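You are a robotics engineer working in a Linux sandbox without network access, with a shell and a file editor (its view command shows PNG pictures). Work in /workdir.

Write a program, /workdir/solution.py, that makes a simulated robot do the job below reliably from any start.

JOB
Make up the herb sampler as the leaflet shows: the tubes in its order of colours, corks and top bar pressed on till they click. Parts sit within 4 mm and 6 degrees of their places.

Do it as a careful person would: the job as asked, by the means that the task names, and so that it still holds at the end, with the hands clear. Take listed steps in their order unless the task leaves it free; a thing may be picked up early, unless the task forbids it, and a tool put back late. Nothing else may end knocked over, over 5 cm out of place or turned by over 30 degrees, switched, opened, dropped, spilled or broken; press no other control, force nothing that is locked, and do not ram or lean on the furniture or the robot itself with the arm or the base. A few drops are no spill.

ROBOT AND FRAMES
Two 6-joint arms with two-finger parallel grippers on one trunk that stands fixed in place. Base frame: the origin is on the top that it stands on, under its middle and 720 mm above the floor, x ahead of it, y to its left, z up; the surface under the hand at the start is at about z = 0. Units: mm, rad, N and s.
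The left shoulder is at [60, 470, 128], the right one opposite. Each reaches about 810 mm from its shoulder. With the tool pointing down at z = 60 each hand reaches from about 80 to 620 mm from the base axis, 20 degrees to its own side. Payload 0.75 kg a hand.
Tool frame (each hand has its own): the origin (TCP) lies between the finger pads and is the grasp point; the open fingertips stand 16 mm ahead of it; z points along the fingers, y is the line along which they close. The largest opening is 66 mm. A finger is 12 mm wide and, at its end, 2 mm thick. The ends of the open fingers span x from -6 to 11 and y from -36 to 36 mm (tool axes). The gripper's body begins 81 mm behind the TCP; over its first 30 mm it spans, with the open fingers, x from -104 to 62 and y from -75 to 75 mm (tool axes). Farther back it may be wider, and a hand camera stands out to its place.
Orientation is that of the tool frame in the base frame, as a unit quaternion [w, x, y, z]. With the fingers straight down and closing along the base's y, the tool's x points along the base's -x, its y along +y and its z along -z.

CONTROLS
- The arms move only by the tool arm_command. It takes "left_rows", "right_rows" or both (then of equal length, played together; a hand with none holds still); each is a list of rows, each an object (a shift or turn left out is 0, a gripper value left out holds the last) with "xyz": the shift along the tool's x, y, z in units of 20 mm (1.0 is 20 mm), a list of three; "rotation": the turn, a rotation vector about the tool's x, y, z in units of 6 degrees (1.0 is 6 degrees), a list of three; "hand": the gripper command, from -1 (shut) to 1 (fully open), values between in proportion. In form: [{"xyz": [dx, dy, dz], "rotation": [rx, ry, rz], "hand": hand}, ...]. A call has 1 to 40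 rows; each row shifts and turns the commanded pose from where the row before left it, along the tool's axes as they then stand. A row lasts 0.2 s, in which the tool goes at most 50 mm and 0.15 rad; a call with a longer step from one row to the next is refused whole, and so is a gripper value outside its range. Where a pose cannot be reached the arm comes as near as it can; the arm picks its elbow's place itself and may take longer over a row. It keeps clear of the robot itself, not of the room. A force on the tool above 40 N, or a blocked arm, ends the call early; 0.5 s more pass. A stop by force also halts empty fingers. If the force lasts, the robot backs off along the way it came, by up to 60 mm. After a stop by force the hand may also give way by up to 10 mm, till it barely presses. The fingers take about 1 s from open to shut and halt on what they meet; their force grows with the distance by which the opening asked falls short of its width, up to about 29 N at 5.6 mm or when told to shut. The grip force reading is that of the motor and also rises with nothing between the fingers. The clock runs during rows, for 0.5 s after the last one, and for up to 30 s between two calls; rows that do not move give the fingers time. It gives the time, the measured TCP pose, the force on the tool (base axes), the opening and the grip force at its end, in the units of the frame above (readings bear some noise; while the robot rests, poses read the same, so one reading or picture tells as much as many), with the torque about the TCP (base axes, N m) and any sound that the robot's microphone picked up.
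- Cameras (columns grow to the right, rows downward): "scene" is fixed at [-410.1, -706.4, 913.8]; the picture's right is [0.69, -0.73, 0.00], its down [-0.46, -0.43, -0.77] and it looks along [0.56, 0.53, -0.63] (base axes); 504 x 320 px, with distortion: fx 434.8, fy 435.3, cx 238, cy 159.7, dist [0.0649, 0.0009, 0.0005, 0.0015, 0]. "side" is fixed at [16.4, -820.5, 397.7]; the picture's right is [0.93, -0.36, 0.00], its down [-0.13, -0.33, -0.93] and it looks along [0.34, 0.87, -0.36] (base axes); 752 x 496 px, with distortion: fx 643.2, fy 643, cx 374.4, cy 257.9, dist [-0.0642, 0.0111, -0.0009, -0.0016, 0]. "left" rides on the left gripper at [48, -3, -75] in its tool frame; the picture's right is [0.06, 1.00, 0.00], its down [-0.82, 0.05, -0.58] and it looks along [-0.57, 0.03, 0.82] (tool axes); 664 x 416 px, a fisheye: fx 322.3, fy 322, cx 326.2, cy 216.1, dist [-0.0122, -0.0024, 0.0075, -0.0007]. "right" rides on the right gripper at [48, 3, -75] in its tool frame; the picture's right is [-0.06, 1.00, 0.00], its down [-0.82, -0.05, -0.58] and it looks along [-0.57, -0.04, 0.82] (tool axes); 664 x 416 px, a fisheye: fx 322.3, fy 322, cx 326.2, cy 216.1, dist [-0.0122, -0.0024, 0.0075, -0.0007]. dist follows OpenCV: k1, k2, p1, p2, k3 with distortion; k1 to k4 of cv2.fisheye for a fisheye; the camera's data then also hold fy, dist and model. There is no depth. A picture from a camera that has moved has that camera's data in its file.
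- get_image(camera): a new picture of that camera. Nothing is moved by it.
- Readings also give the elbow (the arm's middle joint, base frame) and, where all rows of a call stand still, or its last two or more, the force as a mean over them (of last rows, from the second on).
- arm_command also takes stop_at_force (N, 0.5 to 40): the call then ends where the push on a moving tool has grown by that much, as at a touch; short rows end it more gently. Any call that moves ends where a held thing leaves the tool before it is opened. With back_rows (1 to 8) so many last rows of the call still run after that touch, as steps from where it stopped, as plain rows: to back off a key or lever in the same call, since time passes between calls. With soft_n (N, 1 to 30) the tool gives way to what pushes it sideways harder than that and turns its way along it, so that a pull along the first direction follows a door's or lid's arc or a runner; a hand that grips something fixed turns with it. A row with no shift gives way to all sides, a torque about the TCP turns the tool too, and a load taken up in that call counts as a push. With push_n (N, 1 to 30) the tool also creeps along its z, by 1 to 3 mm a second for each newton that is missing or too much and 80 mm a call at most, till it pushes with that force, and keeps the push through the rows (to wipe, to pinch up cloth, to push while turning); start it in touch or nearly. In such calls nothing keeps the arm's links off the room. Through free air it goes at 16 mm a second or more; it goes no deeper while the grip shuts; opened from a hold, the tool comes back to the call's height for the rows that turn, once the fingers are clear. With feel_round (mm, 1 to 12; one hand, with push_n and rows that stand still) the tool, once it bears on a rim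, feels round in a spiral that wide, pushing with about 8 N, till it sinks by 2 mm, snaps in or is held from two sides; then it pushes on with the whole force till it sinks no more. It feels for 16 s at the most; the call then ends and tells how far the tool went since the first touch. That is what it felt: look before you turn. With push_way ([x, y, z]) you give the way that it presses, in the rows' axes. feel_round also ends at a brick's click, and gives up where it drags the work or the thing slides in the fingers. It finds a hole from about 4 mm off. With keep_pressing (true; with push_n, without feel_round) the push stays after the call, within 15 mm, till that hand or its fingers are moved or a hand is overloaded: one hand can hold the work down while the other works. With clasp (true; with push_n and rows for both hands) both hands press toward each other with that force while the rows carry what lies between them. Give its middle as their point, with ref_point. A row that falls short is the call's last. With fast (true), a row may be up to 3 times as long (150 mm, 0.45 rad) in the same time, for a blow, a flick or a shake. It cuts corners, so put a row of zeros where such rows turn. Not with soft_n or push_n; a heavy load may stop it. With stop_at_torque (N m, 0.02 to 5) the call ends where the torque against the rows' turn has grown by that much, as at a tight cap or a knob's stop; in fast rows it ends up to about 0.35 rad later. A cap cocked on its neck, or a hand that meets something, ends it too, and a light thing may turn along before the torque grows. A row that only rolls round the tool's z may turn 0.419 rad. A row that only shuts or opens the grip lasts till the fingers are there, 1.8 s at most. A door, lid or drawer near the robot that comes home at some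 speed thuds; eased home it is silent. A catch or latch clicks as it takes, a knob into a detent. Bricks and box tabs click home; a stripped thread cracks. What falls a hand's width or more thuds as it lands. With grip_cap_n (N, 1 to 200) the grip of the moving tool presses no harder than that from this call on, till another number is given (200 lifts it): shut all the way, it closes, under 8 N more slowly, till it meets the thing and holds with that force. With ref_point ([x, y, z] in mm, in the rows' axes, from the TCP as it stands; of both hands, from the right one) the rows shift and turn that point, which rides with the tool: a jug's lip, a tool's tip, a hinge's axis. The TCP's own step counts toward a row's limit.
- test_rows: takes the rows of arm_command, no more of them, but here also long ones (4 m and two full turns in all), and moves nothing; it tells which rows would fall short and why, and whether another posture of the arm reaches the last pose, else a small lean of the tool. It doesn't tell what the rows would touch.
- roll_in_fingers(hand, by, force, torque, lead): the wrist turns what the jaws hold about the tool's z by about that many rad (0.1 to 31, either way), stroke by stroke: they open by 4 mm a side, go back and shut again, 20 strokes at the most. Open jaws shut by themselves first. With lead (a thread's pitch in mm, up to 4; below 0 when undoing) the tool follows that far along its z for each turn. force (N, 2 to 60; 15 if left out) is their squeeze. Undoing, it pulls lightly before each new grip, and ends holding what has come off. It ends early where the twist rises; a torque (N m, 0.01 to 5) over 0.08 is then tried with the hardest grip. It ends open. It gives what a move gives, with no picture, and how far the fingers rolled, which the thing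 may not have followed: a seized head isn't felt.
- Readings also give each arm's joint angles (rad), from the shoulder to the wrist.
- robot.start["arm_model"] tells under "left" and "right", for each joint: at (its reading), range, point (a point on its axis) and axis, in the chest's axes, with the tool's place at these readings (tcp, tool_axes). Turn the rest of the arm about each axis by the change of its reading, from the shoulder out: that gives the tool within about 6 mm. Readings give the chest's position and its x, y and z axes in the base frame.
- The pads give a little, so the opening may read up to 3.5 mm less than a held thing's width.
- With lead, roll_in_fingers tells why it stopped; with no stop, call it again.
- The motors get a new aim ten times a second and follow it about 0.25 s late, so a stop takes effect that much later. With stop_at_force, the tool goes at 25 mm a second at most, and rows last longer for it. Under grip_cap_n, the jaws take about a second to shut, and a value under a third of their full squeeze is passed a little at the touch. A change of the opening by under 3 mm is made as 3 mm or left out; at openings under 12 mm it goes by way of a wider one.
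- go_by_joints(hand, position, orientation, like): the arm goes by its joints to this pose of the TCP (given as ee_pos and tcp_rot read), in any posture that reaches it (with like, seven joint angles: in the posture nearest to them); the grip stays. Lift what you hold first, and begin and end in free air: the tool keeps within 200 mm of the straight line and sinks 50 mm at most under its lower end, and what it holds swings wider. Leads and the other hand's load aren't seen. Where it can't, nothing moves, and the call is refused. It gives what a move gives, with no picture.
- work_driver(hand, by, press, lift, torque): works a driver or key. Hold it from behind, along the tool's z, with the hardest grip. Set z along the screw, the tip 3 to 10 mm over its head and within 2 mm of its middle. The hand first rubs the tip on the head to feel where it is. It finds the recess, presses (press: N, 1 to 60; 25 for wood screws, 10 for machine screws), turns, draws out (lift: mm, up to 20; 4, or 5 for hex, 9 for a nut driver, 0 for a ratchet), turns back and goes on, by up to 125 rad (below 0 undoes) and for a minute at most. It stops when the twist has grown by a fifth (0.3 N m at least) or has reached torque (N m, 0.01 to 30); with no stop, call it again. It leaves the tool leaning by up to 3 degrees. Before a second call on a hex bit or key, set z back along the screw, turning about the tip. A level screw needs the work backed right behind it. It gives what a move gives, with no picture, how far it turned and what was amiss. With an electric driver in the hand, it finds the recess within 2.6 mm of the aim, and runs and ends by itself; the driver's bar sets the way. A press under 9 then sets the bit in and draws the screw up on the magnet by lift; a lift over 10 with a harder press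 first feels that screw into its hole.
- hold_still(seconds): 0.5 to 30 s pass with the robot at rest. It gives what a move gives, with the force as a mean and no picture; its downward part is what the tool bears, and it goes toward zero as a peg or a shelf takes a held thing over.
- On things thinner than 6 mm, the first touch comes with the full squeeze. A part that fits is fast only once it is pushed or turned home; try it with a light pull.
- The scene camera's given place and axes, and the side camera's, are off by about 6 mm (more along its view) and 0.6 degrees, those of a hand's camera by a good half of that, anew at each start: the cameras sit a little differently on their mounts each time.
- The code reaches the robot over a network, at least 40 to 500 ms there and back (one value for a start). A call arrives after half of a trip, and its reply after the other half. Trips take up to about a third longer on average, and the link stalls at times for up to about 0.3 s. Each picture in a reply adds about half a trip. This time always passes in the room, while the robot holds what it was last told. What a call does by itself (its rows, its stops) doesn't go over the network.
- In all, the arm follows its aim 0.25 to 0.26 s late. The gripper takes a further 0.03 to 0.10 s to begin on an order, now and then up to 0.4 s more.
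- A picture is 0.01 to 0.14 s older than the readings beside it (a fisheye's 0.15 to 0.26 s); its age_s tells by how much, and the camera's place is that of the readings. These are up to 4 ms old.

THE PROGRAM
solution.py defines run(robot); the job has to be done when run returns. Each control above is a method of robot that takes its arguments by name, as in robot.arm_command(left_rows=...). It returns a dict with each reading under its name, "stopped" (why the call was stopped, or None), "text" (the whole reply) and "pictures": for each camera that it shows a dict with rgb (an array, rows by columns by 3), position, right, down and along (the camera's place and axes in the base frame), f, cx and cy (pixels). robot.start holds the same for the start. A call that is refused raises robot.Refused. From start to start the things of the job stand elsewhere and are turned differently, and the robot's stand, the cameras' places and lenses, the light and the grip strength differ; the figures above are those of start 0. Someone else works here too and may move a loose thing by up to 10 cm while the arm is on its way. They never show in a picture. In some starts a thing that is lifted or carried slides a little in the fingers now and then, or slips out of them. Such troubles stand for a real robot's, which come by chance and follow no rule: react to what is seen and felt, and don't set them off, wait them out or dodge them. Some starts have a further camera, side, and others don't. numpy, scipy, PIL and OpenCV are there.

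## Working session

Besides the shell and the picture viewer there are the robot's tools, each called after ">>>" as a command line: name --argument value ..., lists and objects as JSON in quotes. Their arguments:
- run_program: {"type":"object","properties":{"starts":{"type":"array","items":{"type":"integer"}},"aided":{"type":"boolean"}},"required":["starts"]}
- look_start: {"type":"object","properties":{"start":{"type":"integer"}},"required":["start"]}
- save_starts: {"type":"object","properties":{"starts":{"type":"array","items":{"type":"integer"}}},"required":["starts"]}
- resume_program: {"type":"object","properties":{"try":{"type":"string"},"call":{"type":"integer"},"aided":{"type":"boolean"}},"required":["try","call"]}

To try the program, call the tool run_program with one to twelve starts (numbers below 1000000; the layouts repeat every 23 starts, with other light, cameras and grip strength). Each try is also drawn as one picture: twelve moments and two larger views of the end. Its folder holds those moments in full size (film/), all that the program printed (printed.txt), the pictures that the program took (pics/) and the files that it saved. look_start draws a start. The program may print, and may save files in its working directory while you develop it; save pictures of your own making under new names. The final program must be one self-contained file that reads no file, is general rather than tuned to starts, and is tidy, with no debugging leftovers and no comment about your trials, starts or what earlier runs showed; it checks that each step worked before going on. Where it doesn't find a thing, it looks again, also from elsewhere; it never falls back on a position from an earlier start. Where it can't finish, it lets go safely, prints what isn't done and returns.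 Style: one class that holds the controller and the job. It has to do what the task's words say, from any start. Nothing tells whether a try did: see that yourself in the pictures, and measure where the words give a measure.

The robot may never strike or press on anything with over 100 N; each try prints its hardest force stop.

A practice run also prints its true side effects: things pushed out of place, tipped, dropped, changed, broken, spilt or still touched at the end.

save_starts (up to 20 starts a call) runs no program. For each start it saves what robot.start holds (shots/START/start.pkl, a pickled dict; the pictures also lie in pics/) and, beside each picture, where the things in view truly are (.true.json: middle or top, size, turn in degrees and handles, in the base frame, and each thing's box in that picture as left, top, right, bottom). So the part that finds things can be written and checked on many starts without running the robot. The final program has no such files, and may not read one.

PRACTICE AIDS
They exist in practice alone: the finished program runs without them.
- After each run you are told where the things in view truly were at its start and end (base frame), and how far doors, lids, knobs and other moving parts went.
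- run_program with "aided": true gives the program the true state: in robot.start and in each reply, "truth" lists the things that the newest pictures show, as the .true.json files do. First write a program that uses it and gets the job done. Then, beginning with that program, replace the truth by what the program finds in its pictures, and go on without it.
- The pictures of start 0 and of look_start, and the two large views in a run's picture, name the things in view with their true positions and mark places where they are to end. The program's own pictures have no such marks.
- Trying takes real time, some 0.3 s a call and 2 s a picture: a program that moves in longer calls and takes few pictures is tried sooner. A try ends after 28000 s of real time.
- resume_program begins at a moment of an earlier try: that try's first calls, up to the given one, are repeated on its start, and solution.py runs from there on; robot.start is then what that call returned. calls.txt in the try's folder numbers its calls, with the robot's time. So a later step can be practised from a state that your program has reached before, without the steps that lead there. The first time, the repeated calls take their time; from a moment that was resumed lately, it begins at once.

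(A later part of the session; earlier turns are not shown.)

```bash
cd /workdir/dev; wc -l src/*.py; cat src/a_head.py src/b_const.py src/c_geom.py
```

```text
   15 src/a_head.py
   76 src/b_const.py
  474 src/c_geom.py
  183 src/d_ctrl.py
  177 src/e_see.py
  247 src/f_find.py
  156 src/g_plan.py
  408 src/h_job.py
    3 src/z_end.py
 1739 total
"""Makes up the herb sampler: six tubes in the leaflet's order, six corks, the top bar.

The hand cameras do all the measuring. Outlines of the known parts are fitted to the edges in
their pictures, and every sighting of the stand also calibrates the arm that took it.
Lengths are in mm and angles in rad; a pose is a 4 x 4 matrix in the base frame.
"""
from itertools import chain, product
from types import SimpleNamespace

import cv2
import numpy as np
from scipy import ndimage
from scipy.optimize import linear_sum_assignment
from scipy.spatial.transform import Rotation


# The kit. Each part has its origin in the middle of its underside and its z upward.
STAND_HALF, STAND_FOOT, STAND_TOP = (152.0, 40.0), 2.5, 40.0
STAND_PLAY = np.diag(np.square([0.5, 0.5, 0.7, 0.0025, 0.0025, 0.002]))
HOLES, HOLE_RADIUS, HOLE_FLOOR = 42.0 * (np.arange(6) - 2.5), 12.6, 10.0
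POST_X, POST_RADIUS, POST_TOP = 138.0, 7.0, 134.0
PEG_RADIUS, PEG_TOP = 4.0, 146.0
TUBE_LENGTH, TUBE_BORE, HERB_TOP = 110.0, 10.7, 97.0
SLEEVE, SLEEVE_RADIUS = (44.0, 84.0), 12.7
PLUG_LENGTH, PLUG_RADIUS, PLUG_END = 11.0, 10.1, 8.35
CORK_HEIGHT, CORK_RADIUS = 22.8, 13.45
CORK_SEAT = HOLE_FLOOR + TUBE_LENGTH - PLUG_LENGTH
CORK_TILTS = np.radians([0, 68, 92, 180])
BAR_HALF, BAR_HEIGHT = (152.0, 15.0), 16.0
TRAY_FLOOR, BLOCK_HALF = 6.0, np.array([85.0, 55.0, 13.0])
# How a fallen tube may rest: on what level, with what tilt and toward where.
TUBE_RESTS = [(z, 0, 0) for z in (0, TRAY_FLOOR, HOLE_FLOOR, 2 * BLOCK_HALF[2], STAND_TOP)]
TUBE_RESTS += product((0, 2 * BLOCK_HALF[2], STAND_TOP), [np.pi / 2], np.radians(np.arange(0, 360, 12)))
TABLE = (30, -540), (550, 1140)
# The leaflet leans away along its x. LEAFLET_ROW are the first and last sleeve of its finished picture.
LEAFLET_LENGTH, LEAFLET_WIDTH, LEAFLET_SLOPE = 328.0, 420.0, np.radians(54)
LEAFLET_ROW = np.array([(48.0, 65.0, 66.0), (40.0, -20.0, 55.0)])

# The robot.
JOINTS = [0, 1, 3, 4, 5, 6]
FINE_JOINTS = [1, 3, 4, 5]
STIFFNESS = np.array([43.0, 265.0, 227.0, 10.0, 37.0, 10.4]) * 1000
SURPLUS = 0.01
WRIST_REACH, ELBOW_FOLD = 596.0, 2.8
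FULL_OPENING = 66.0
PAD, TIP = np.array([3.5, 0.0, 10.5]), np.array([7.0, 0.0, 15.8])
CAMERA, CLEAR_SIGHT = np.array([48.0, 0.0, -75.0]), np.array([-0.24, 0.0, 0.97])
FINGER_EDGES = (((12.6, 10.6, -4.2), (8.4, 2.4, 15.8), 14),
                ((8.4, 0.0, 15.8), (-1.2, 0.0, 15.8), 6),
                ((-1.2, 0.0, 15.8), (-16.0, 4.1, -24.2), 20))
FINGER_BORDER = np.array([(-40, 11, -72), (-16, 4.1, -24.2), (-1.2, 0, 15.8), (8.4, 0, 15.8),
                          (8.4, 2.4, 15.8), (15, 16, -17), (21, 20, -30), (22, 60, -32), (22, 200, -32)])
# Balls (x, y, z, radius) that fill a shut finger, and the rest of the hand.
FINGER_BALLS = np.array([(1, 1.5, 14, 2.2), (6.5, 1.5, 14, 2.2), (-1, 3.5, 6, 3.5), (8, 3.5, 6, 3.5),
                         (-3, 6.5, -5, 5), (9.5, 6.5, -5, 5), (-6, 10.5, -18, 7), (12.5, 10.5, -18, 7),
                         (-8, 15, -33, 9.5), (17, 15, -33, 9.5), (-9, 17, -50, 10.5), (8, 17, -50, 10.5),
                         (26, 17, -50, 10.5), (-3, 17, -66, 10), (18, 17, -66, 10)])
HAND_BALLS = np.array([(x, y, -88, 15) for x in (-10, 17) for y in np.linspace(-62, 62, 9)]
                      + [(46, 0, -81, 16), (-45, 0, -112, 20), (-86, 6, -109, 20), (-86, -6, -109, 20),
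                         (-75, 0, -135, 25), (0, 0, -135, 40), (0, 0, -190, 45)])
POLE = (60.0, 0.0), 42.0
BODY_MARGIN, CLUTTER_HEIGHT = 8.0, 38.0
# Grips to choose from; how much wider than a part the fingers open, and how far it is first lifted.
LEANS, ROLLS = np.radians([-48, -42, -34, -22, -10, 0, 10, 18, 26, 34, 42, 50]), np.radians([0, -7, 7, -13, 13])
TAKE, LET_GO, LIFT = 19.0, 13.0, 36.0
STEEPEST = 0.95
PRESSES = (5, 10, 14, 18, 21, 24, 26, 28)
# Where the left hand looks from: x, y, z, facing and lean (degrees). The right hand's are mirrored.
PARKING = (290, 370, 240, 0, 0)
STAND_VIEWS = ((250, 90, 250, 0, 0), (310, 150, 220, -50, 0), (200, 50, 200, -10, 15), (250, 250, 240, -10, 0))
LEAFLET_VIEWS = ((370, 60, 200, 0, 40), (250, 90, 250, 0, 0), (370, 190, 200, 0, 40),
                 (320, 10, 200, -15, 35), (330, 300, 200, -10, 35))
TABLE_VIEWS = ((310, 330, 250, 0, 0), (250, 350, 230, 0, 15), (380, 210, 220, 0, 0), (300, 440, 230, -40, 10),
               (380, 350, 220, -20, 0), (260, 230, 230, 30, 10), (310, 150, 220, -50, 0), (250, 90, 250, 0, 0),
               (370, 40, 210, -10, 22), (190, 230, 230, -30, 0), (190, 90, 230, -70, 0), (430, 150, 210, -80, 10))
# The same in the stand's frame, for watching the top bar.
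BAR_VIEWS = ((150, 65, 235, 0, 22), (180, 70, 235, -12, 24), (210, 75, 240, -25, 25), (200, 110, 230, -20, 32))
# Looks at the stand: at which of its x, with what facing and lean, and from how far.
GAZES = ((40, 0, 3, 260), (0, -15, 25, 280), (60, -50, 5, 250), (90, 25, 15, 240), (110, -25, 30, 260),
         (30, -75, 15, 250), (100, -35, 12, 240), (130, 0, 22, 250), (140, -60, 25, 260), (70, -5, 35, 300))
UP = np.array([0.0, 0.0, 1.0])


class Trouble(Exception):
    """A step did not work."""


class NoWay(Trouble):
    """A hand cannot get to a pose; it has not moved."""


# ---------------------------------------------------------------- poses

def unit(v):
    return v / (np.linalg.norm(v, axis=-1, keepdims=True) + 1e-12)


def turn(vector):
    return cv2.Rodrigues(np.array(vector, float))[0]


def make_pose(position=(0, 0, 0), rotation=np.eye(3)):
    pose = np.eye(4)
    pose[:3, :3], pose[:3, 3] = rotation, position
    return pose


def level_pose(x, y, z, yaw=0.0):
    return make_pose((x, y, z), turn(yaw * UP))


def inverse(pose):
    return make_pose(-pose[:3, :3].T @ pose[:3, 3], pose[:3, :3].T)


def apply(pose, points):
    return np.asarray(points, float) @ pose[:3, :3].T + pose[:3, 3]


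def nudge(pose, step):
    """The pose shifted by step[:3] and turned about its origin by step[3:], in outer axes."""
    return make_pose(pose[:3, 3] + step[:3], turn(step[3:]) @ pose[:3, :3])


def shifted(pose, shift):
    return make_pose(pose[:3, 3] + shift, pose[:3, :3])


def gap(to, start):
    """The step with which nudge takes one pose to another."""
    rotation = Rotation.from_matrix(to[:3, :3] @ start[:3, :3].T).as_rotvec()
    return np.r_[to[:3, 3] - start[:3, 3], rotation]


def heading(vector):
    return float(np.arctan2(vector[1], vector[0]))


def direction(angle):
    return np.array([np.cos(angle), np.sin(angle), 0.0])


def wrapped(angle):
    return (angle + np.pi) % (2 * np.pi) - np.pi


def tool_axes(facing, lean=0.0, roll=0.0):
    """Fingers down, the camera looking toward `facing`, the fingertips leant that way by `lean`."""
    flip = np.diag([-1.0, 1.0, -1.0])
    return turn(facing * UP) @ turn((roll, 0, 0)) @ turn((0, -lean, 0)) @ flip


def spread(*sigmas):
    return np.diag(np.square(np.array(sigmas, float)))


def lever(origin, point):
    """Turns a step about `origin` into the same step about `point`."""
    return np.block([[np.eye(3), np.cross(np.eye(3), point - origin).T], [np.zeros((3, 3)), np.eye(3)]])


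def play(pose, frame, *sigmas):
    """The covariance of a part's step when it has this much play in the axes of `frame`."""
    link = lever(frame[:3, 3], pose[:3, 3]) @ np.kron(np.eye(2), frame[:3, :3])
    return link @ spread(*sigmas) @ link.T


def distance_to(points, solids):
    """From each point to the nearest solid: (pose of its middle, half sizes, rounding of its sides)."""
    nearest, columns = np.inf, np.reshape(points, (-1, 3)).T.copy()
    for pose, half, rounding in solids:
        x, y, z = abs(pose[:3, :3].T @ (columns - pose[:3, 3:])) - half[:, None]
        side = np.sqrt(x.clip(0) ** 2 + y.clip(0) ** 2) - rounding + np.maximum(x, y).clip(None, 0)
        outside = np.sqrt(side.clip(0) ** 2 + z.clip(0) ** 2)
        nearest = np.minimum(nearest, outside + np.maximum(side, z).clip(None, 0))
    return np.broadcast_to(nearest, columns.shape[1:]).reshape(points.shape[:-1]).copy()


# ---------------------------------------------------------------- arm kinematics

def forward(arm, q):
    """The tool's pose at these joint angles, and its Jacobian."""
    rotation, offset, axes, points = np.eye(3), np.zeros(3), [], []
    for axis, point, angle in zip(arm.axes, arm.points, q - arm.at):
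        axes.append(rotation @ axis)
        points.append(rotation @ point + offset)
        rotation = rotation @ turn(axis * angle)
        offset = points[-1] - rotation @ point
    pose = make_pose(offset, rotation) @ arm.tool
    return pose, np.c_[np.cross(axes, pose[:3, 3] - points), axes].T


def stretch(arm, pose):
    """How far the wrist is from the shoulder."""
    return np.linalg.norm(apply(pose, arm.wrist) - arm.points[1])


def twist(arm, pose):
    """How far the hand faces to the left of the line from the shoulder."""
    return wrapped(heading(pose[:3, 1]) - np.pi / 2 - heading(pose[:3, 3] - arm.points[1]))


def lean_of(pose):
    return float(np.arctan2(-pose[2, 0], -pose[2, 2]))


def backed(pose, distance):
    return shifted(pose, -distance * pose[:3, 2])


def lookout(arm, place):
    x, y, z, facing, lean = place
    return make_pose((x, arm.side * y, z), tool_axes(arm.side * np.radians(facing), np.radians(lean)))


def gaze(arm, point, facing, lean, distance):
    """The tool pose whose camera sees a point clear of the fingers; degrees, mirrored for the right hand."""
    axes = tool_axes(arm.side * np.radians(facing), np.radians(lean))
    return make_pose(point - axes @ (CAMERA + distance * CLEAR_SIGHT), axes)


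def trace(arm, start, goal, speed, ease=True):
    """The poses of a straight move, `speed` mm apart at the most, that starts and ends gently."""
    swing = wrapped(heading(goal[:3, 3] - arm.points[1]) - heading(start[:3, 3] - arm.points[1]))
    yaw = twist(arm, goal) - twist(arm, start) + swing
    step = gap(make_pose(goal[:3, 3], turn(-yaw * UP) @ goal[:3, :3]), start)
    length = max(np.linalg.norm(step[:3]) / speed, (np.linalg.norm(step[3:]) + abs(yaw)) / min(0.125, speed / 120))
    rows = np.arange(int(length + (3.2 if ease else 1)))
    paces = np.minimum(1, np.minimum((rows + 1) / 2, 0.15 * 2.4 ** np.minimum(rows[::-1], 3))) ** ease
    return [nudge(nudge(start, part * step), np.r_[0, 0, 0, 0, 0, part * yaw])
            for part in np.cumsum(paces) / paces.sum()]


def follow(arm, poses, q=None, wrist=0.1):
    """Joint angles along a chain of poses with the wrist bent by at least so much, or None."""
    if q is None:
        q = arm.at.copy()
        q[0] += arm.axes[0, 2] * (heading(poses[0][:3, 3] - arm.points[1]) - heading(arm.tool[:3, 3] - arm.points[1]))
        q[5] += arm.axes[5, 2] * (twist(arm, poses[0]) - twist(arm, arm.tool))
    angles = []
    for pose in poses:
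        q = solve_joints(arm, pose, q) if stretch(arm, pose) < WRIST_REACH + 4 else None
        if q is None or (q < arm.limits[0] + 0.08).any() or (q > arm.limits[1] - 0.08).any() or q[4] < wrist:
            return None
        angles.append(q)
    return angles


def solve_joints(arm, pose, q):
    """The joint angles next to q that give this pose, or None."""
    q = np.array(q, float)
    for _ in range(40):
        here, jacobian = forward(arm, q)
        step = np.linalg.lstsq(jacobian, gap(pose, here), rcond=None)[0]
        q += step / max(1.0, abs(step).max() / 0.3)
        if abs(step).max() < 2e-3:
            return q
    return None


def friction_band(arm, pose):
    """Middle and half width of the lead that each joint's aim needs before the joint slides."""
    radius = np.linalg.norm(apply(pose, 0.7 * arm.wrist)[:2] - arm.points[1][:2])
    middle = np.array([0.0, -0.048 * radius, -5.5, 0.0, 1.0, 0.0])
    half = np.array([3.0, 7.0 + 0.019 * radius, 6.5, 2.5, 4.0, 3.0])
    return middle / 1000, half / 1000


# ---------------------------------------------------------------- pictures

def project(lens, points):
    """Pixels of points in a fisheye camera's frame."""
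    radius = np.hypot(points[..., 0], points[..., 1]) + 1e-9
    angle = np.arctan2(radius, points[..., 2])
    scale = angle * np.polyval(lens.bend, angle * angle) / radius
    return lens.centre + lens.focal * points[..., :2] * scale[..., None]


def pixels_of(view, points):
    return project(view.lens, apply(inverse(view.pose), points))


def rays_of(view, pixels):
    """Unit directions, in the base frame, in which these pixels look."""
    flat = (np.atleast_2d(pixels) - view.lens.centre) / view.lens.focal
    angle = bent = np.linalg.norm(flat, axis=1)
    for _ in range(6):
        angle = bent / np.polyval(view.lens.bend, angle * angle)
    return np.c_[np.sin(angle)[:, None] * unit(flat), np.cos(angle)] @ view.pose[:3, :3].T


def on_level(view, pixels, z):
    rays, eye = rays_of(view, pixels), view.pose[:3, 3]
    return eye + rays * ((z - eye[2]) / np.minimum(rays[:, 2], -1e-3))[:, None]


def sample(image, pixels):
    grid = pixels.reshape(len(pixels), -1, 2).astype(np.float32)
    values = cv2.remap(image, grid, None, cv2.INTER_LINEAR)
    return values.reshape(pixels.shape[:-1] + image.shape[2:])


def top_view(view, z, corner, size, cell):
    """Grid points on the level z and the pixels that show them."""
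    x, y = np.meshgrid(*(c + np.arange(0, s, cell) for c, s in zip(corner, size)), indexing="ij")
    points = np.dstack([x, y, np.full_like(x, z, dtype=float)])
    return points, pixels_of(view, points)


def behind(points, eye, rods):
    """Which points are hidden from the eye by one of the rods (end, end, radius)."""
    hidden, sight = np.zeros(len(points), bool), points - eye
    for start, end, radius in rods:
        axis, offset = end - start, start - eye
        along = np.full(len(points), 0.5)
        for _ in range(4):
            part = ((offset + along[:, None] * axis) * sight).sum(1) / (sight * sight).sum(1)
            nearest = np.clip(part, 0, 1)[:, None] * sight - offset
            along = np.clip(nearest @ axis / (axis @ axis), 0, 1)
        hidden |= np.linalg.norm(nearest - along[:, None] * axis, axis=1) < radius
    return hidden


# ---------------------------------------------------------------- outlines
# An outline is an array of rows (point, tangent) in the frame of its part, as seen from `eye`.

def line(start, end, count):
    start, end = np.array(start, float), np.array(end, float)
    steps = (np.arange(count)[:, None] + 0.5) / count
    return np.c_[start + steps * (end - start), np.tile(unit(end - start), (count, 1))]


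def ring(centre, radius, count):
    angles = 2 * np.pi * np.arange(count) / count
    cos, sin, zero = np.cos(angles), np.sin(angles), np.zeros(count)
    return np.c_[centre + radius * np.c_[cos, sin, zero], -sin, cos, zero]


def arc(middle, z, radius, span, count):
    """Part of a level ring about the z axis, `span` to either side of the heading `middle`."""
    angles = middle + np.linspace(-span, span, count)
    cos, sin, zero = np.cos(angles), np.sin(angles), np.zeros(count)
    return np.c_[radius * cos, radius * sin, zero + z, -sin, cos, zero]


def flanks(eye, x, low, high, count):
    """The two sides of an upright cone at (x, 0); low and high are each (z, radius)."""
    to_eye = eye[:2] - (x, 0)
    radius = low[1] + (high[1] - low[1]) * (eye[2] - low[0]) / (high[0] - low[0])
    if np.linalg.norm(to_eye) < 1.15 * abs(radius):
        return np.zeros((0, 6))
    half = np.arccos(radius / np.linalg.norm(to_eye))
    sides = [direction(heading(to_eye) + sign * half) for sign in (1, -1)]
    return np.vstack([line((x, 0, low[0]) + low[1] * side, (x, 0, high[0]) + high[1] * side, count)
                      for side in sides])


def box_outline(eye, half, bottom, top, spacing):
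    corners = np.array([(1, -1), (1, 1), (-1, 1), (-1, -1), (1, -1)]) * half
    edges = []
    for start, end in zip(corners, corners[1:]):
        count = max(4, int(np.linalg.norm(end - start) / spacing))
        edges.append(line((*start, top), (*end, top), count))
        middle = (start + end) / 2
        if unit(middle) @ unit(eye - (*middle, top))[:2] > 0.3:
            edges.append(line((*start, bottom), (*end, bottom), count // 2))
    return np.vstack(edges)


def stand_outline(eye):
    parts = [box_outline(eye, STAND_HALF, STAND_FOOT, STAND_TOP, 7)]
    parts += [ring((x, 0, STAND_TOP), HOLE_RADIUS, 20) for x in HOLES]
    for x in (-POST_X, POST_X):
        parts.append(flanks(eye, x, (STAND_TOP + 6, POST_RADIUS), (POST_TOP - 4, POST_RADIUS), 12))
        parts.append(flanks(eye, x, (POST_TOP + 4, PEG_RADIUS), (PEG_TOP - 2, PEG_RADIUS), 3))
    return np.vstack(parts)


def tube_outline(eye):
    near, (low, high) = heading(eye), SLEEVE
    return np.vstack([flanks(eye, 0, (low + 2, SLEEVE_RADIUS), (high - 2, SLEEVE_RADIUS), 14),
                      arc(near, low, SLEEVE_RADIUS, 1.2, 16), arc(near, high, SLEEVE_RADIUS, 1.2, 16),
                      arc(near, TUBE_LENGTH, TUBE_BORE, 0.9, 12)])


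def cork_outline(eye):
    outline = np.vstack([
        ring((0, 0, 0), PLUG_END, 24), flanks(eye, 0, (2.5, PLUG_RADIUS), (10, PLUG_RADIUS), 5),
        ring((0, 0, PLUG_LENGTH), CORK_RADIUS, 36), ring((0, 0, CORK_HEIGHT), CORK_RADIUS, 36),
        flanks(eye, 0, (PLUG_LENGTH + 1, CORK_RADIUS), (CORK_HEIGHT - 1, CORK_RADIUS), 5)])
    sight = outline[:, None, :3] + unit(eye - outline[:, :3])[:, None] * np.arange(1, 26)[:, None]
    radius = np.interp(sight[..., 2], [0, 2, PLUG_LENGTH, PLUG_LENGTH + 0.01, CORK_HEIGHT],
                       [PLUG_END, PLUG_RADIUS, PLUG_RADIUS, CORK_RADIUS, CORK_RADIUS], 0, 0)
    return outline[(np.hypot(sight[..., 0], sight[..., 1]) > radius - 0.3).all(1)]


def bar_outline(eye):
    ends = [line((x, -13, BAR_HEIGHT), (x, 13, BAR_HEIGHT), 6) for x in (-BAR_HALF[0], BAR_HALF[0])]
    holes = [ring((x, 0, BAR_HEIGHT), PEG_RADIUS, 12) for x in (-POST_X, POST_X)]
    return np.vstack([box_outline(eye, BAR_HALF, 0.5, BAR_HEIGHT, 6), *ends, *holes])


def finger_outline(opening):
    edges = []
    for side in (1, -1):
        for *ends, count in FINGER_EDGES:
            start, end = ((np.array(ends) + (0, opening / 2, 0)) * (1, side, 1))[::side]
            edges.append(line(start + 0.1 * (end - start), end - 0.1 * (end - start), count))
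    return np.vstack(edges)


def in_picture(view, pose, outline):
    """The outline's points in the camera's frame, their pixels and the normals there."""
    to_camera = inverse(view.pose) @ pose
    points = apply(to_camera, outline[:, :3])
    pixels = project(view.lens, points)
    along = unit(project(view.lens, points + 0.1 * outline[:, 3:] @ to_camera[:3, :3].T) - pixels)
    return points, pixels, along[:, ::-1] * (1, -1)


def find_edges(view, pixels, normals, width):
    """Along each normal, the offset of the most likely edge and whether there is one."""
    offsets = np.arange(-width - 1, width + 1.01, 0.5)
    spots = pixels[:, None] + offsets[:, None] * normals[:, None]
    along = (normals[:, ::-1] * (1, -1))[:, None]
    profile = sum(sample(view.smooth, spots + k * along) for k in (-1, 0, 1)) / 3
    slope = np.linalg.norm(profile[:, 2:] - profile[:, :-2], axis=2)
    before, at, after = slope[:, :-2], slope[:, 1:-1], slope[:, 2:]
    offsets = offsets[2:-2]
    ridges = (at >= before) & (at >= after) & (at > view.grain)
    score = np.sqrt(at) * ridges * np.exp(-0.5 * (offsets / (0.9 * width)) ** 2)
    best = np.arange(len(pixels)), score.argmax(1)
    curve = np.minimum(before[best] - 2 * at[best] + after[best], -1e-9)
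    return offsets[best[1]] + 0.25 * (before[best] - after[best]) / curve, score[best] > 0


def fit(view, shape, guess, prior, widths, rods=(), start=None, noise=1.0):
    """Fits a part's outline to a picture. The prior is the covariance of the step from `guess`."""
    pose, stiffness = guess if start is None else start, np.linalg.inv(prior)
    eye, axes = view.pose[:3, 3], view.pose[:3, :3]
    result = SimpleNamespace(pose=guess, doubt=prior, hits=0, share=0.0)
    for width in widths:
        outline = shape(apply(inverse(pose), eye))
        _, pixels, normals = in_picture(view, pose, outline)
        seen = sample(view.clear, pixels) > 0.9
        seen &= ~behind(apply(pose, outline[:, :3]), eye, rods)
        if seen.sum() < 8:
            return result
        outline, pixels, normals = outline[seen], pixels[seen], normals[seen]
        offsets, found = find_edges(view, pixels, normals, width)
        edges = pixels + offsets[:, None] * normals
        for _ in range(3):
            points, pixels, _ = in_picture(view, pose, outline)
            misses = ((edges - pixels) * normals).sum(1)
            moved = project(view.lens, points + 0.01 * axes[:, None]) - pixels
            slopes = (moved * normals).sum(2).T / 0.01
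            slopes = np.c_[slopes, np.cross(outline[:, :3] @ pose[:3, :3].T, slopes)]
            weights = found / (1 + (misses / max(0.5, width / 4)) ** 2) / noise ** 2
            doubt = np.linalg.inv(slopes.T * weights @ slopes + stiffness)
            pose = nudge(pose, doubt @ (slopes.T * weights @ misses - stiffness @ gap(pose, guess)))
    hits = int((found & (abs(misses) < 0.9)).sum())
    return SimpleNamespace(pose=pose, doubt=doubt, hits=hits, share=hits / len(found))


def merit(found):
    return found.share * min(found.hits, 40)


def best_placing(evidence, patches, yaws, cell):
    """Where on a top view a pattern of patches (x, y, half sizes, weight) collects most evidence."""
    reach = int(max(np.hypot(abs(x) + a, abs(y) + b) for x, y, a, b, _ in patches) / cell) + 1
    grid = cell * np.mgrid[-reach:reach + 1, -reach:reach + 1]
    best = (-np.inf,)
    for yaw in yaws:
        u, v = np.tensordot(turn(-yaw * UP)[:2, :2], grid, 1)
        pattern = np.zeros(u.shape, np.float32)
        for x, y, a, b, weight in patches:
            pattern[(abs(u - x) <= a) & (abs(v - y) <= b)] = weight
        score = cv2.filter2D(evidence, -1, pattern, borderType=cv2.BORDER_CONSTANT)
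        index = np.unravel_index(score.argmax(), score.shape)
        best = max(best, (score[index] / abs(pattern).sum(), index, yaw))
    return best


def peaks(score, size, least, most):
    """Indices of the highest local maxima."""
    found = np.argwhere((score == ndimage.maximum_filter(score, size)) & (score > least))
    return sorted(map(tuple, found), key=lambda index: -score[index])[:most]


def hue_gap(one, other):
    return abs(wrapped(heading(one) - heading(other)))


# ---------------------------------------------------------------- the loose parts
# width: what the gripper reads on it; grip: the height at which it is held; depth: how far it goes in;
# rise: how high over its seat it is brought; steepest: the hand's greatest lean there; wring: how far it
# may be twisted to ease it in; turns: in how many ways round it fits; shadow, balls: its bulk.

TUBE = SimpleNamespace(
    name="tube", outline=tube_outline, half=np.array([0, 0, TUBE_LENGTH / 2]), rounding=SLEEVE_RADIUS,
    width=24.0, grip=98.0, depth=STAND_TOP - HOLE_FLOOR, rise=52, steepest=0.8, wring=0.1, turns=24,
    shadow=14.5, balls=np.array([(0, 0, z, SLEEVE_RADIUS) for z in range(10, 101, 15)]))
CORK = SimpleNamespace(
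    name="cork", outline=cork_outline, half=np.array([0, 0, CORK_HEIGHT / 2]), rounding=CORK_RADIUS,
    width=26.0, grip=17.0, depth=PLUG_LENGTH, rise=30, steepest=0.48, wring=0.13, turns=24,
    shadow=15.0, balls=np.array([(0, 0, 10.0, 11.0), (0, 0, 14.0, 14.0)]))
BAR = SimpleNamespace(
    name="top bar", outline=bar_outline, half=np.array([*BAR_HALF, BAR_HEIGHT / 2]), rounding=0.0,
    width=29.0, grip=10.0, depth=PEG_TOP - POST_TOP, rise=30, steepest=0.5, wring=0.02, turns=2,
    shadow=18.0, balls=np.array([(x, y, 8, 8) for x in range(-144, 145, 12) for y in (-7, 7)]))


def make_place(kind, name, x, z, colour=None):
    """A place in the stand's frame. It is filled once its part is in it, and done once that is checked."""
    return SimpleNamespace(kind=kind, name=name, seat=level_pose(x, 0, z), colour=colour,
                           filled=False, presses=0, done=False)


def middle_of(kind, pose):
    return apply(pose, kind.half * UP)


def tilt_of(pose):
    return float(np.arccos(np.clip(pose[2, 2], -1, 1)))


def lowest(kind, pose):
    """The height of the lowest point of a tube or cork."""
    rims = ((0, PLUG_END), (PLUG_LENGTH, CORK_RADIUS)) if kind is CORK else ((0, kind.rounding),)
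    return min(apply(pose, z * UP)[2] - radius * np.sin(tilt_of(pose))
               for z, radius in (*rims, (2 * kind.half[2], kind.rounding)))


def resting(kind, spot, level, tilt=0.0, toward=0.0):
    """The pose of a part whose middle is over `spot` and whose top is tilted toward a heading."""
    pose = make_pose(rotation=turn(toward * UP) @ turn((0, tilt, 0)))
    return shifted(pose, np.r_[spot[:2] - middle_of(kind, pose)[:2], level - lowest(kind, pose)])


def solid_of(kind, pose):
    return pose @ make_pose(kind.half * UP), kind.half, kind.rounding


def spins(pose, count=24):
    """A pose and the same turned about its own z, in equal steps."""
    return [pose @ level_pose(0, 0, 0, 2 * np.pi * k / count) for k in range(count)]


def hand_balls(opening):
    finger = FINGER_BALLS + (0, opening / 2, 0, 0)
    return np.vstack([finger, finger * (1, -1, 1, 1), HAND_BALLS])


def room(poses, balls, solids, margin):
    """For each tool pose, the least distance from the balls to the solids and, but for fingers, the table.

    The body of the hand strays farther than the fingers do, so a margin is taken off its distance.
    """
    poses, fingers = np.array(poses), 2 * len(FINGER_BALLS)
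    points = balls[:, :3] @ poses[..., :3, :3].swapaxes(-1, -2) + poses[..., None, :3, 3]
    distances = distance_to(points, solids)
    distances[..., fingers:fingers + len(HAND_BALLS)] -= margin
    distances[..., fingers:] = np.minimum(distances[..., fingers:], points[..., fingers:, 2] - TRAY_FLOOR)
    return (distances - balls[:, 3]).min(-1)
```

```bash
cd /workdir/dev; cat src/d_ctrl.py src/g_plan.py
```

```text
class HerbSampler:
    """The controller of both arms, what they have seen, and the job."""

    def __init__(self, robot):
        self.robot = robot
        self.reading = robot.start
        self.left, self.right = self.make_arm("left", 1, 0), self.make_arm("right", -1, 12)
        # Per arm six joint offsets and six of the camera's mount; then the stand's x, y and yaw.
        self.state = np.zeros(27)
        self.state[[2, 14, 26]] = 0.014, 0.014, np.pi / 2
        per_arm = [0.012, 0.008, 0.01, 0.025, 0.025, 0.05, 3, 3, 5, 0.005, 0.005, 0.005]
        self.doubt = spread(*per_arm, *per_arm, 100, 100, 1)
        self.random = np.random.default_rng(0)
        self.parts, self.places, self.fixtures, self.span, self.plate, self.lost = [], [], {}, (0, 0), 0, None
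        self.clicked, self.stand_lost, self.stand_sure, self.recent, self.setbacks = False, True, False, None, 0
        self.margin = BODY_MARGIN

    # ------------------------------------------------------------ moving

    def make_arm(self, name, side, first):
        start = self.robot.start
        model, chest = start["arm_model"][name], np.array(start["chest position"], float)
        axes = Rotation.from_matrix(np.transpose(model["tool_axes"])).as_matrix()
        arm = SimpleNamespace(
            name=name, side=side, offsets=slice(first, first + 6),
            mounting=slice(first + 6, first + 12), at=np.array(model["at"])[JOINTS],
            limits=np.array(model["range"])[JOINTS].T, axes=unit(np.array(model["axis"])[JOINTS]),
            points=np.array(model["point"])[JOINTS] + chest,
            tool=make_pose(chest + model["tcp"], axes), aim=None, trim=np.zeros((2, 6)),
            mount=None, grey=None, load=None)
        arm.wrist, arm.limits[1, 2] = apply(inverse(arm.tool), arm.points[4]), ELBOW_FOLD
        return arm

    def call(self, control, **arguments):
        """Uses one of the robot's controls, listens for a click and minds what the hands hold."""
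        try:
            self.reading = control(**arguments)
        except self.robot.Refused as refusal:
            raise Trouble(f"the robot refuses: {refusal}") from refusal
        self.clicked |= "snap" in self.reading["text"]
        for arm in (self.left, self.right):
            if arm.load and self.opening(arm) < arm.load.width - 7:
                name, arm.load, self.lost = arm.load.kind.name, None, self.pose(arm)[:3, 3]
                raise Trouble(f"the {name} has slipped out of the fingers")
        if self.reading.get("stopped"):
            raise Trouble(self.reading["stopped"])

    def read_pose(self, arm):
        w, *xyz = self.reading[arm.name + "_tcp_rot"]
        return make_pose(self.reading[arm.name + "_ee_pos"], Rotation.from_quat([*xyz, w]).as_matrix())

    def opening(self, arm):
        return self.reading[arm.name + "_opening"]

    def joints(self, arm):
        """The true joint angles: those of the read pose plus the calibrated offsets."""
        coarse = np.array(self.reading[arm.name + "_joint angles"])[JOINTS]
        fine = solve_joints(arm, self.read_pose(arm), coarse)
        return (coarse if fine is None else fine) + self.state[arm.offsets]

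    def pose(self, arm):
        return forward(arm, self.joints(arm))[0]

    def anchor(self, arm):
        """Makes the arm's aim known again, by ordering it to where it is."""
        here = self.read_pose(arm)
        middle, _ = friction_band(arm, here)
        aim = forward(arm, self.joints(arm) - self.state[arm.offsets] + middle)[0]
        *xyz, w = Rotation.from_matrix(aim[:3, :3]).as_quat()
        arm.aim = aim
        self.call(self.robot.go_by_joints, hand=arm.name, position=aim[:3, 3].tolist(),
                  orientation=[float(v) for v in (w, *xyz)], like=self.reading[arm.name + "_joint angles"])

    def send(self, arm, aims, opening=None):
        """Plays a chain of aims as rows."""
        rows = []
        for aim in aims:
            step = gap(aim, arm.aim)
            parts = int(max(np.linalg.norm(step[:3]) / 49, np.linalg.norm(step[3:]) / 0.149)) + 1
            for _ in range(parts):
                local = step.reshape(2, 3) @ arm.aim[:3, :3] / parts
                rows.append({"xyz": (local[0] / 20).tolist(),
                             "rotation": (np.degrees(local[1]) / 6).tolist()})
                arm.aim = nudge(arm.aim, step / parts)
        if opening is not None:
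            rows[0]["hand"] = 2 * opening / FULL_OPENING - 1
        for first in range(0, len(rows), 40):
            self.call(self.robot.arm_command, **{arm.name + "_rows": rows[first:first + 40]})

    def move(self, arm, *goals, speed=32.0, opening=None, free=True):
        """Goes through the goals in straight lines, each joint's aim led across its friction band."""
        first = self.joints(arm)
        poses = [pose for leg in zip((self.pose(arm), *goals), goals) for pose in trace(arm, *leg, speed)]
        angles = follow(arm, poses, first)
        if angles is None:
            raise NoWay(f"the {arm.name} arm does not reach {goals[-1][:3, 3].round()}")
        aims, way, turning_point = [], np.zeros(6), first
        for pose, q in zip(poses, angles):
            way = np.where(abs(q - turning_point) > 6e-4, np.sign(q - turning_point), way)
            turning_point = np.where(way * (q - turning_point) > 0, q, turning_point)
            middle, half = friction_band(arm, pose)
            lead = way * half + np.where(way > 0, arm.trim[1], np.where(way < 0, arm.trim[0], 0))
            aims.append(forward(arm, q - self.state[arm.offsets] + middle + lead)[0])
        rest = forward(arm, q - self.state[arm.offsets] + middle + arm.trim.mean(0))[0]
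        self.send(arm, aims + [aims[-1], rest], opening)
        if free:
            miss = np.clip(q - self.joints(arm), -0.006, 0.006)
            arm.trim = np.clip(arm.trim + 0.3 * miss * [way < 0, way > 0], -0.012, 0.012)

    def aimed(self, arm):
        """The joint angles to which the motors are pulling."""
        return solve_joints(arm, arm.aim, self.joints(arm)) + self.state[arm.offsets]

    def lead(self, arm, *angles):
        """Aims the motors at each set of joint angles in turn, and waits for the last."""
        aims = [forward(arm, q - self.state[arm.offsets])[0] for q in angles]
        self.send(arm, aims + aims[-1:])

    def miss(self, arm, point, goal):
        """What a point of the tool lacks of where the goal pose has it, in x, y, z, and the tool in yaw."""
        here = self.pose(arm)
        return np.r_[apply(goal, point) - apply(here, point), gap(goal, here)[5]]

    def fine_step(self, arm, point, change):
        """The turns of the shoulder and the light wrist joints that make this change of x, y, z and yaw."""
        here, jacobian = forward(arm, self.joints(arm))
        link, step = lever(here[:3, 3], apply(here, point)) @ jacobian, np.zeros(6)
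        step[FINE_JOINTS] = np.linalg.solve(link[[0, 1, 2, 5]][:, FINE_JOINTS], change)
        return step

    def ease(self, arm, point, goal):
        """Takes a point of the tool a short way. Friction holds the waist and elbow, so it does not wander."""
        miss, (middle, half) = self.miss(arm, point, goal), friction_band(arm, goal)
        miss[2] *= abs(miss[2]) > 1.0
        rest, down = self.joints(arm) + middle + arm.trim.mean(0), -np.sign(miss[2])
        aim = np.clip(self.aimed(arm), rest - half - SURPLUS, rest + half + SURPLUS)
        aim[1] += down * max(0, half[1] - down * (aim - rest)[1])
        rows = int(np.linalg.norm(miss) / 2) + 2
        self.lead(arm, *np.linspace(aim, aim + self.fine_step(arm, point, miss), rows)[1:])

    def settle(self, arm, point, goal, within):
        for _ in range(6):
            miss = self.miss(arm, point, goal)
            if np.hypot(*miss[:2]) < within and abs(miss[2]) < 2 and abs(miss[3]) < within / 100:
                return
            self.ease(arm, point, goal)

    def wring(self, arm, point, angle):
        """Twists the tool to and fro about the upright through a point of it, and keeps pushing as it did."""
        aim, step = self.aimed(arm), self.fine_step(arm, point, (0, 0, 0, angle))
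        self.lead(arm, *(aim + part * step for part in (1, 0, -1, 0) * 2))

    def set_opening(self, arm, opening):
        self.send(arm, [arm.aim], opening)

    def lower(self, arm, most):
        """Sinks until something bears the hand up, by `most` at the most."""
        goal = self.pose(arm)
        for _ in range(int(most / 6)):
            goal = shifted(goal, -6 * UP)
            self.move(arm, goal, speed=4, free=False)
            if self.pose(arm)[2, 3] - goal[2, 3] > 4.5:
                return

    def press(self, arm, point, floor):
        """Bears straight down with a point of the tool, harder and harder, until it clicks or passes `floor`.

        Each soft joint is led as far as the force bends it, and the shoulder across its friction too.
        """
        here, jacobian = forward(arm, self.joints(arm))
        give = -(lever(here[:3, 3], apply(here, point)) @ jacobian)[2] / STIFFNESS
        middle, half = friction_band(arm, here)
        free, drift = self.aimed(arm), np.zeros(4)
        for force in PRESSES:
            free += self.fine_step(arm, point, drift * (1, 1, 0, 0))
            free[1] = (self.joints(arm) + middle + half + arm.trim[1])[1]
            self.lead(arm, *np.linspace(self.aimed(arm), free + force * give, 4)[1:])
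            drift = self.miss(arm, point, here)
            if self.clicked or np.hypot(*drift[:2]) > 6 or apply(self.pose(arm), point)[2] < floor:
                break
        free[1] -= 2 * half[1]
        self.lead(arm, *np.linspace(free + force * give, free, 4))

    # ------------------------------------------------------------ planning

    def other(self, arm):
        return self.right if arm is self.left else self.left

    def solids(self, without=None):
        """All that stands on the table, and the clutter that there may be beyond the outermost parts."""
        solids = [(level_pose(*POLE[0], 0), 900 * UP, POLE[1]), *self.fixtures.values(), *self.stand_solids()]
        solids += [(level_pose(400, y + side * 500, 0), np.array([500, 500, CLUTTER_HEIGHT]), 0.0)
                   for y, side in zip(self.span, (-1, 1))]
        return solids + [solid_of(part.kind, part.pose) for part in self.parts if part is not without]

    def route(self, arm, start, goal, balls, solids, thorough=False):
        """The corners of the shortest of some ways over and in front of things that keeps clear; or None."""
        ends, front = np.array([start[:3, 3], goal[:3, 3]]), self.stand()[:3, 1]
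        tight = room([start, goal], balls, solids, BODY_MARGIN) - 1.5

        def clear(corners, margin):
            poses = np.array([pose for leg in zip(corners, corners[1:]) for pose in trace(arm, *leg, 9, False)])
            need = np.minimum(margin, (tight + 0.1 * np.linalg.norm(poses[:, None, :3, 3] - ends, axis=2)).min(1))
            return (room(poses, balls, solids, BODY_MARGIN) > need).all() and follow(arm, poses, wrist=0.25)

        def ways_out(pose, margin, chance):
            home = unit((arm.points[1] - pose[:3, 3]) * (1, 1, 0))
            ways = [[pose] + [shifted(pose, up * UP)] * (up > 0) + [shifted(pose, up * UP + out)] * int(out.any())
                    for up, out in product((0, 40, 90, 140), (0 * front, 70 * front, 130 * front, 90 * home + 30 * UP))]
            for way in self.random.choice(len(ways), chance):
                step = self.random.normal((0, 0, 60, 0, 0, 0), (70, 70, 50, 0.3, 0.3, 0.6))
                ways.append(ways[way][:2] + [nudge(ways[way][:2][-1], step)])
            return [way for way in ways if len(way) == 1 or clear(way, margin)]

        def length(pair):
            way = pair[0] + pair[1][::-1]
            return sum(np.linalg.norm(gap(*leg)[:3]) + 25 for leg in zip(way, way[1:]))

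        if clear([start, goal], 15):
            return [goal]
        for margin, chance in ((15, 0), (10, 0), (6, 0), (6, 150))[:4 if thorough else 3]:
            for out, into in sorted(product(ways_out(start, margin, chance), ways_out(goal, margin, chance)), key=length)[:600]:
                if clear([out[-1], into[-1]], margin):
                    return out[1:] + into[::-1]
        return None

    def travel(self, arm, goal, opening=None):
        """Goes to a pose without touching anything, with the hand or with what it holds."""
        balls, load = hand_balls(max(self.opening(arm), opening or 0)), arm.load
        if load:
            balls = np.vstack([balls, np.c_[apply(load.held, load.kind.balls[:, :3]), load.kind.balls[:, 3]]])
        beside, its_load = self.pose(self.other(arm)), self.other(arm).load
        solids = self.solids() + [(beside @ make_pose((-20, 0, -115)), np.array([85, 76, 130]), 0.0)]
        solids += [solid_of(its_load.kind, beside @ its_load.held)] if its_load else []
        here, aside = self.pose(arm), shifted(lookout(arm, PARKING), 20 * UP)
        for thorough, stops in product((False, True), ([goal], [aside, goal])):
            if room(stops, balls, solids, 0).min() > 1 and follow(arm, [goal], wrist=0.25):
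                legs = [self.route(arm, *leg, balls, solids, thorough) for leg in zip([here, aside], stops)]
                if all(legs):
                    return self.move(arm, *chain(*legs), opening=opening)
        raise NoWay(f"the {arm.name} arm finds no free way to {goal[:3, 3].round()}")

    def choose(self, arm, tools, opening, solids, rise, steepest, leeway=0):
        """Cost and index of the best tool pose that can be reached, left along the tool and risen from.

        With a leeway of 1 it goes a little further than a plan may. After setbacks chance has a say,
        so that the same thing is not tried again and again.
        """
        chains = [[tool, backed(tool, 25), backed(tool, 50), shifted(tool, rise * UP)] for tool in tools]
        fair = [k for k, tool in enumerate(tools) if abs(lean_of(tool)) < steepest + 0.08 * leeway
                and abs(twist(arm, tool)) < 1.9 + 0.15 * leeway
                and max(stretch(arm, pose) for pose in chains[k]) < WRIST_REACH - 10 + 6 * leeway]
        spaces = room([chains[k] for k in fair], hand_balls(opening), solids, self.margin).min(1) if fair else ()
        options = []
        for k, space in zip(fair, spaces):
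            cost = ((lean_of(tools[k]) - 0.2) / 0.25) ** 2 + (twist(arm, tools[k]) / 0.8) ** 2
            cost += 60 * abs(tools[k][2, 1]) + max(0, 12 - space) ** 2 / 6 + max(0, stretch(arm, chains[k][-1]) - 550) / 20
            options += [(cost + self.random.uniform(0, 2 * self.setbacks), k)] if space > 2.5 - 1.5 * leeway else []
        for cost, k in sorted(options):
            if follow(arm, chains[k], wrist=0.35 - 0.05 * leeway):
                return cost, k
        return None

    def grip(self, part, facing, lean, roll=0.0):
        """The tool pose that takes hold of a part, and how the part then sits in the tool."""
        point, axes = apply(part.pose, part.kind.grip * UP), tool_axes(facing, lean)
        point -= (point - middle_of(part.kind, part.pose)) @ axes[:, 1] * axes[:, 1]
        tips = hand_balls(0)[:2]
        floor = TRAY_FLOOR if part.kind is CORK and tilt_of(part.pose) < 2.6 else 2.0
        point[2] = max(point[2], floor - ((tips[:, :3] - PAD) @ axes[2] - tips[:, 3]).min() + 14 * abs(roll))
        held = inverse(make_pose(point - axes @ PAD, axes)) @ part.pose
        if part.kind is not BAR:
            held = held @ level_pose(0, 0, 0, heading(held[1, :3]) - np.pi / 2)
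        axes = tool_axes(facing, lean, roll)
        return make_pose(point - axes @ PAD, axes), held

    def long_way(self, part):
        """The heading across which a part has to be gripped; None if any will do."""
        axis = part.pose[:3, 0 if part.kind is BAR else 2]
        return heading(axis) if abs(axis[2]) < 0.8 else None

    def plan(self, part, targets, rise, steepest, without):
        """The best arm and grip with which to take a part to one of the target poses, or None."""
        plans, solids, kind, along = [], self.solids(without), part.kind, self.long_way(part)
        for arm, lean in product((self.left, self.right), LEANS):
            ahead = heading(part.pose[:3, 3] - arm.points[1])
            ways_round = (0, 180, 90, 270) if kind is CORK else (0, 180)
            groups = [ahead + np.radians(np.arange(-90, 91, 15))] if along is None else along + np.radians(ways_round)[:, None]
            for facings in groups:
                ways = list(product(facings, [lean], [0.0] if along is None else ROLLS))
                tools, helds = zip(*(self.grip(part, *way) for way in ways))
                end = self.choose(arm, [target @ inverse(helds[0]) for target in targets],
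                                  kind.width + LET_GO, solids, rise, steepest)
                start = end and self.choose(arm, tools, kind.width + TAKE, solids, LIFT, STEEPEST)
                if start:
                    way = ways[start[1]]
                    plans.append(SimpleNamespace(cost=start[0] + end[0], arm=arm, way=way, stops=(
                        backed(tools[start[1]], 50), shifted(targets[end[1]] @ inverse(helds[0]), rise * UP))))
        for plan in sorted(plans, key=lambda plan: plan.cost)[:4]:
            if all(self.route(plan.arm, lookout(plan.arm, PARKING), stop, hand_balls(kind.width), solids) for stop in plan.stops):
                return plan
        return None

    def free_spots(self, without=None):
        """Places on the table in front of the stand with room around them, those between the arms first."""
        grid = np.mgrid[170:291:15, -330:331:30, 10:11].reshape(3, -1).T.astype(float)
        grid = grid[distance_to(grid, self.solids(without)) > 48]
        spots = []
        for spot in sorted(grid, key=lambda spot: np.linalg.norm(spot - (220, -20, 0)) + 300 * (spot[0] > 250)):
            spots += [spot] if all(np.linalg.norm(spot - taken) > 55 for taken in spots) else []
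        return spots

    def plan_stopover(self, part, targets):
        """A plan to set a tube or cork down so that it can go on from there, and the poses to set it in.

        It is stood up, best where the hand for its place can get it. Failing that, it is first laid
        the handy way round.
        """
        def plan_from(pose, *ends):
            return self.plan(SimpleNamespace(kind=kind, pose=pose), *ends, without=part)

        kind, spots, options = part.kind, self.free_spots(part), []
        stands = [spins(resting(kind, spot, 0)) for spot in spots]
        for standing in stands:
            plan = self.plan(part, standing, LIFT, STEEPEST, part)
            then = plan and plan_from(standing[0], targets, kind.rise, kind.steepest)
            if then or plan and tilt_of(part.pose) > 0.5:
                options.append((plan.cost + (then.cost if then else 25), plan, standing))
        for spot in spots[:0 if options else 10]:
            for toward in np.radians(np.arange(0, 360, 45)):
                lying = spins(resting(kind, spot, 0, np.pi / 2, toward))
                if distance_to(apply(lying[0], kind.balls[:, :3]), self.solids(part)).min() > 35:
                    plan = self.plan(part, lying, LIFT, STEEPEST, part)
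                    then = plan and plan_from(lying[0], list(chain(*stands[:8])), LIFT, STEEPEST)
                    options += [(plan.cost + then.cost, plan, lying)] if then else []
            if len(options) > 3:
                break
        return min(options, key=lambda option: option[0], default=(0, None, None))[1:]
```

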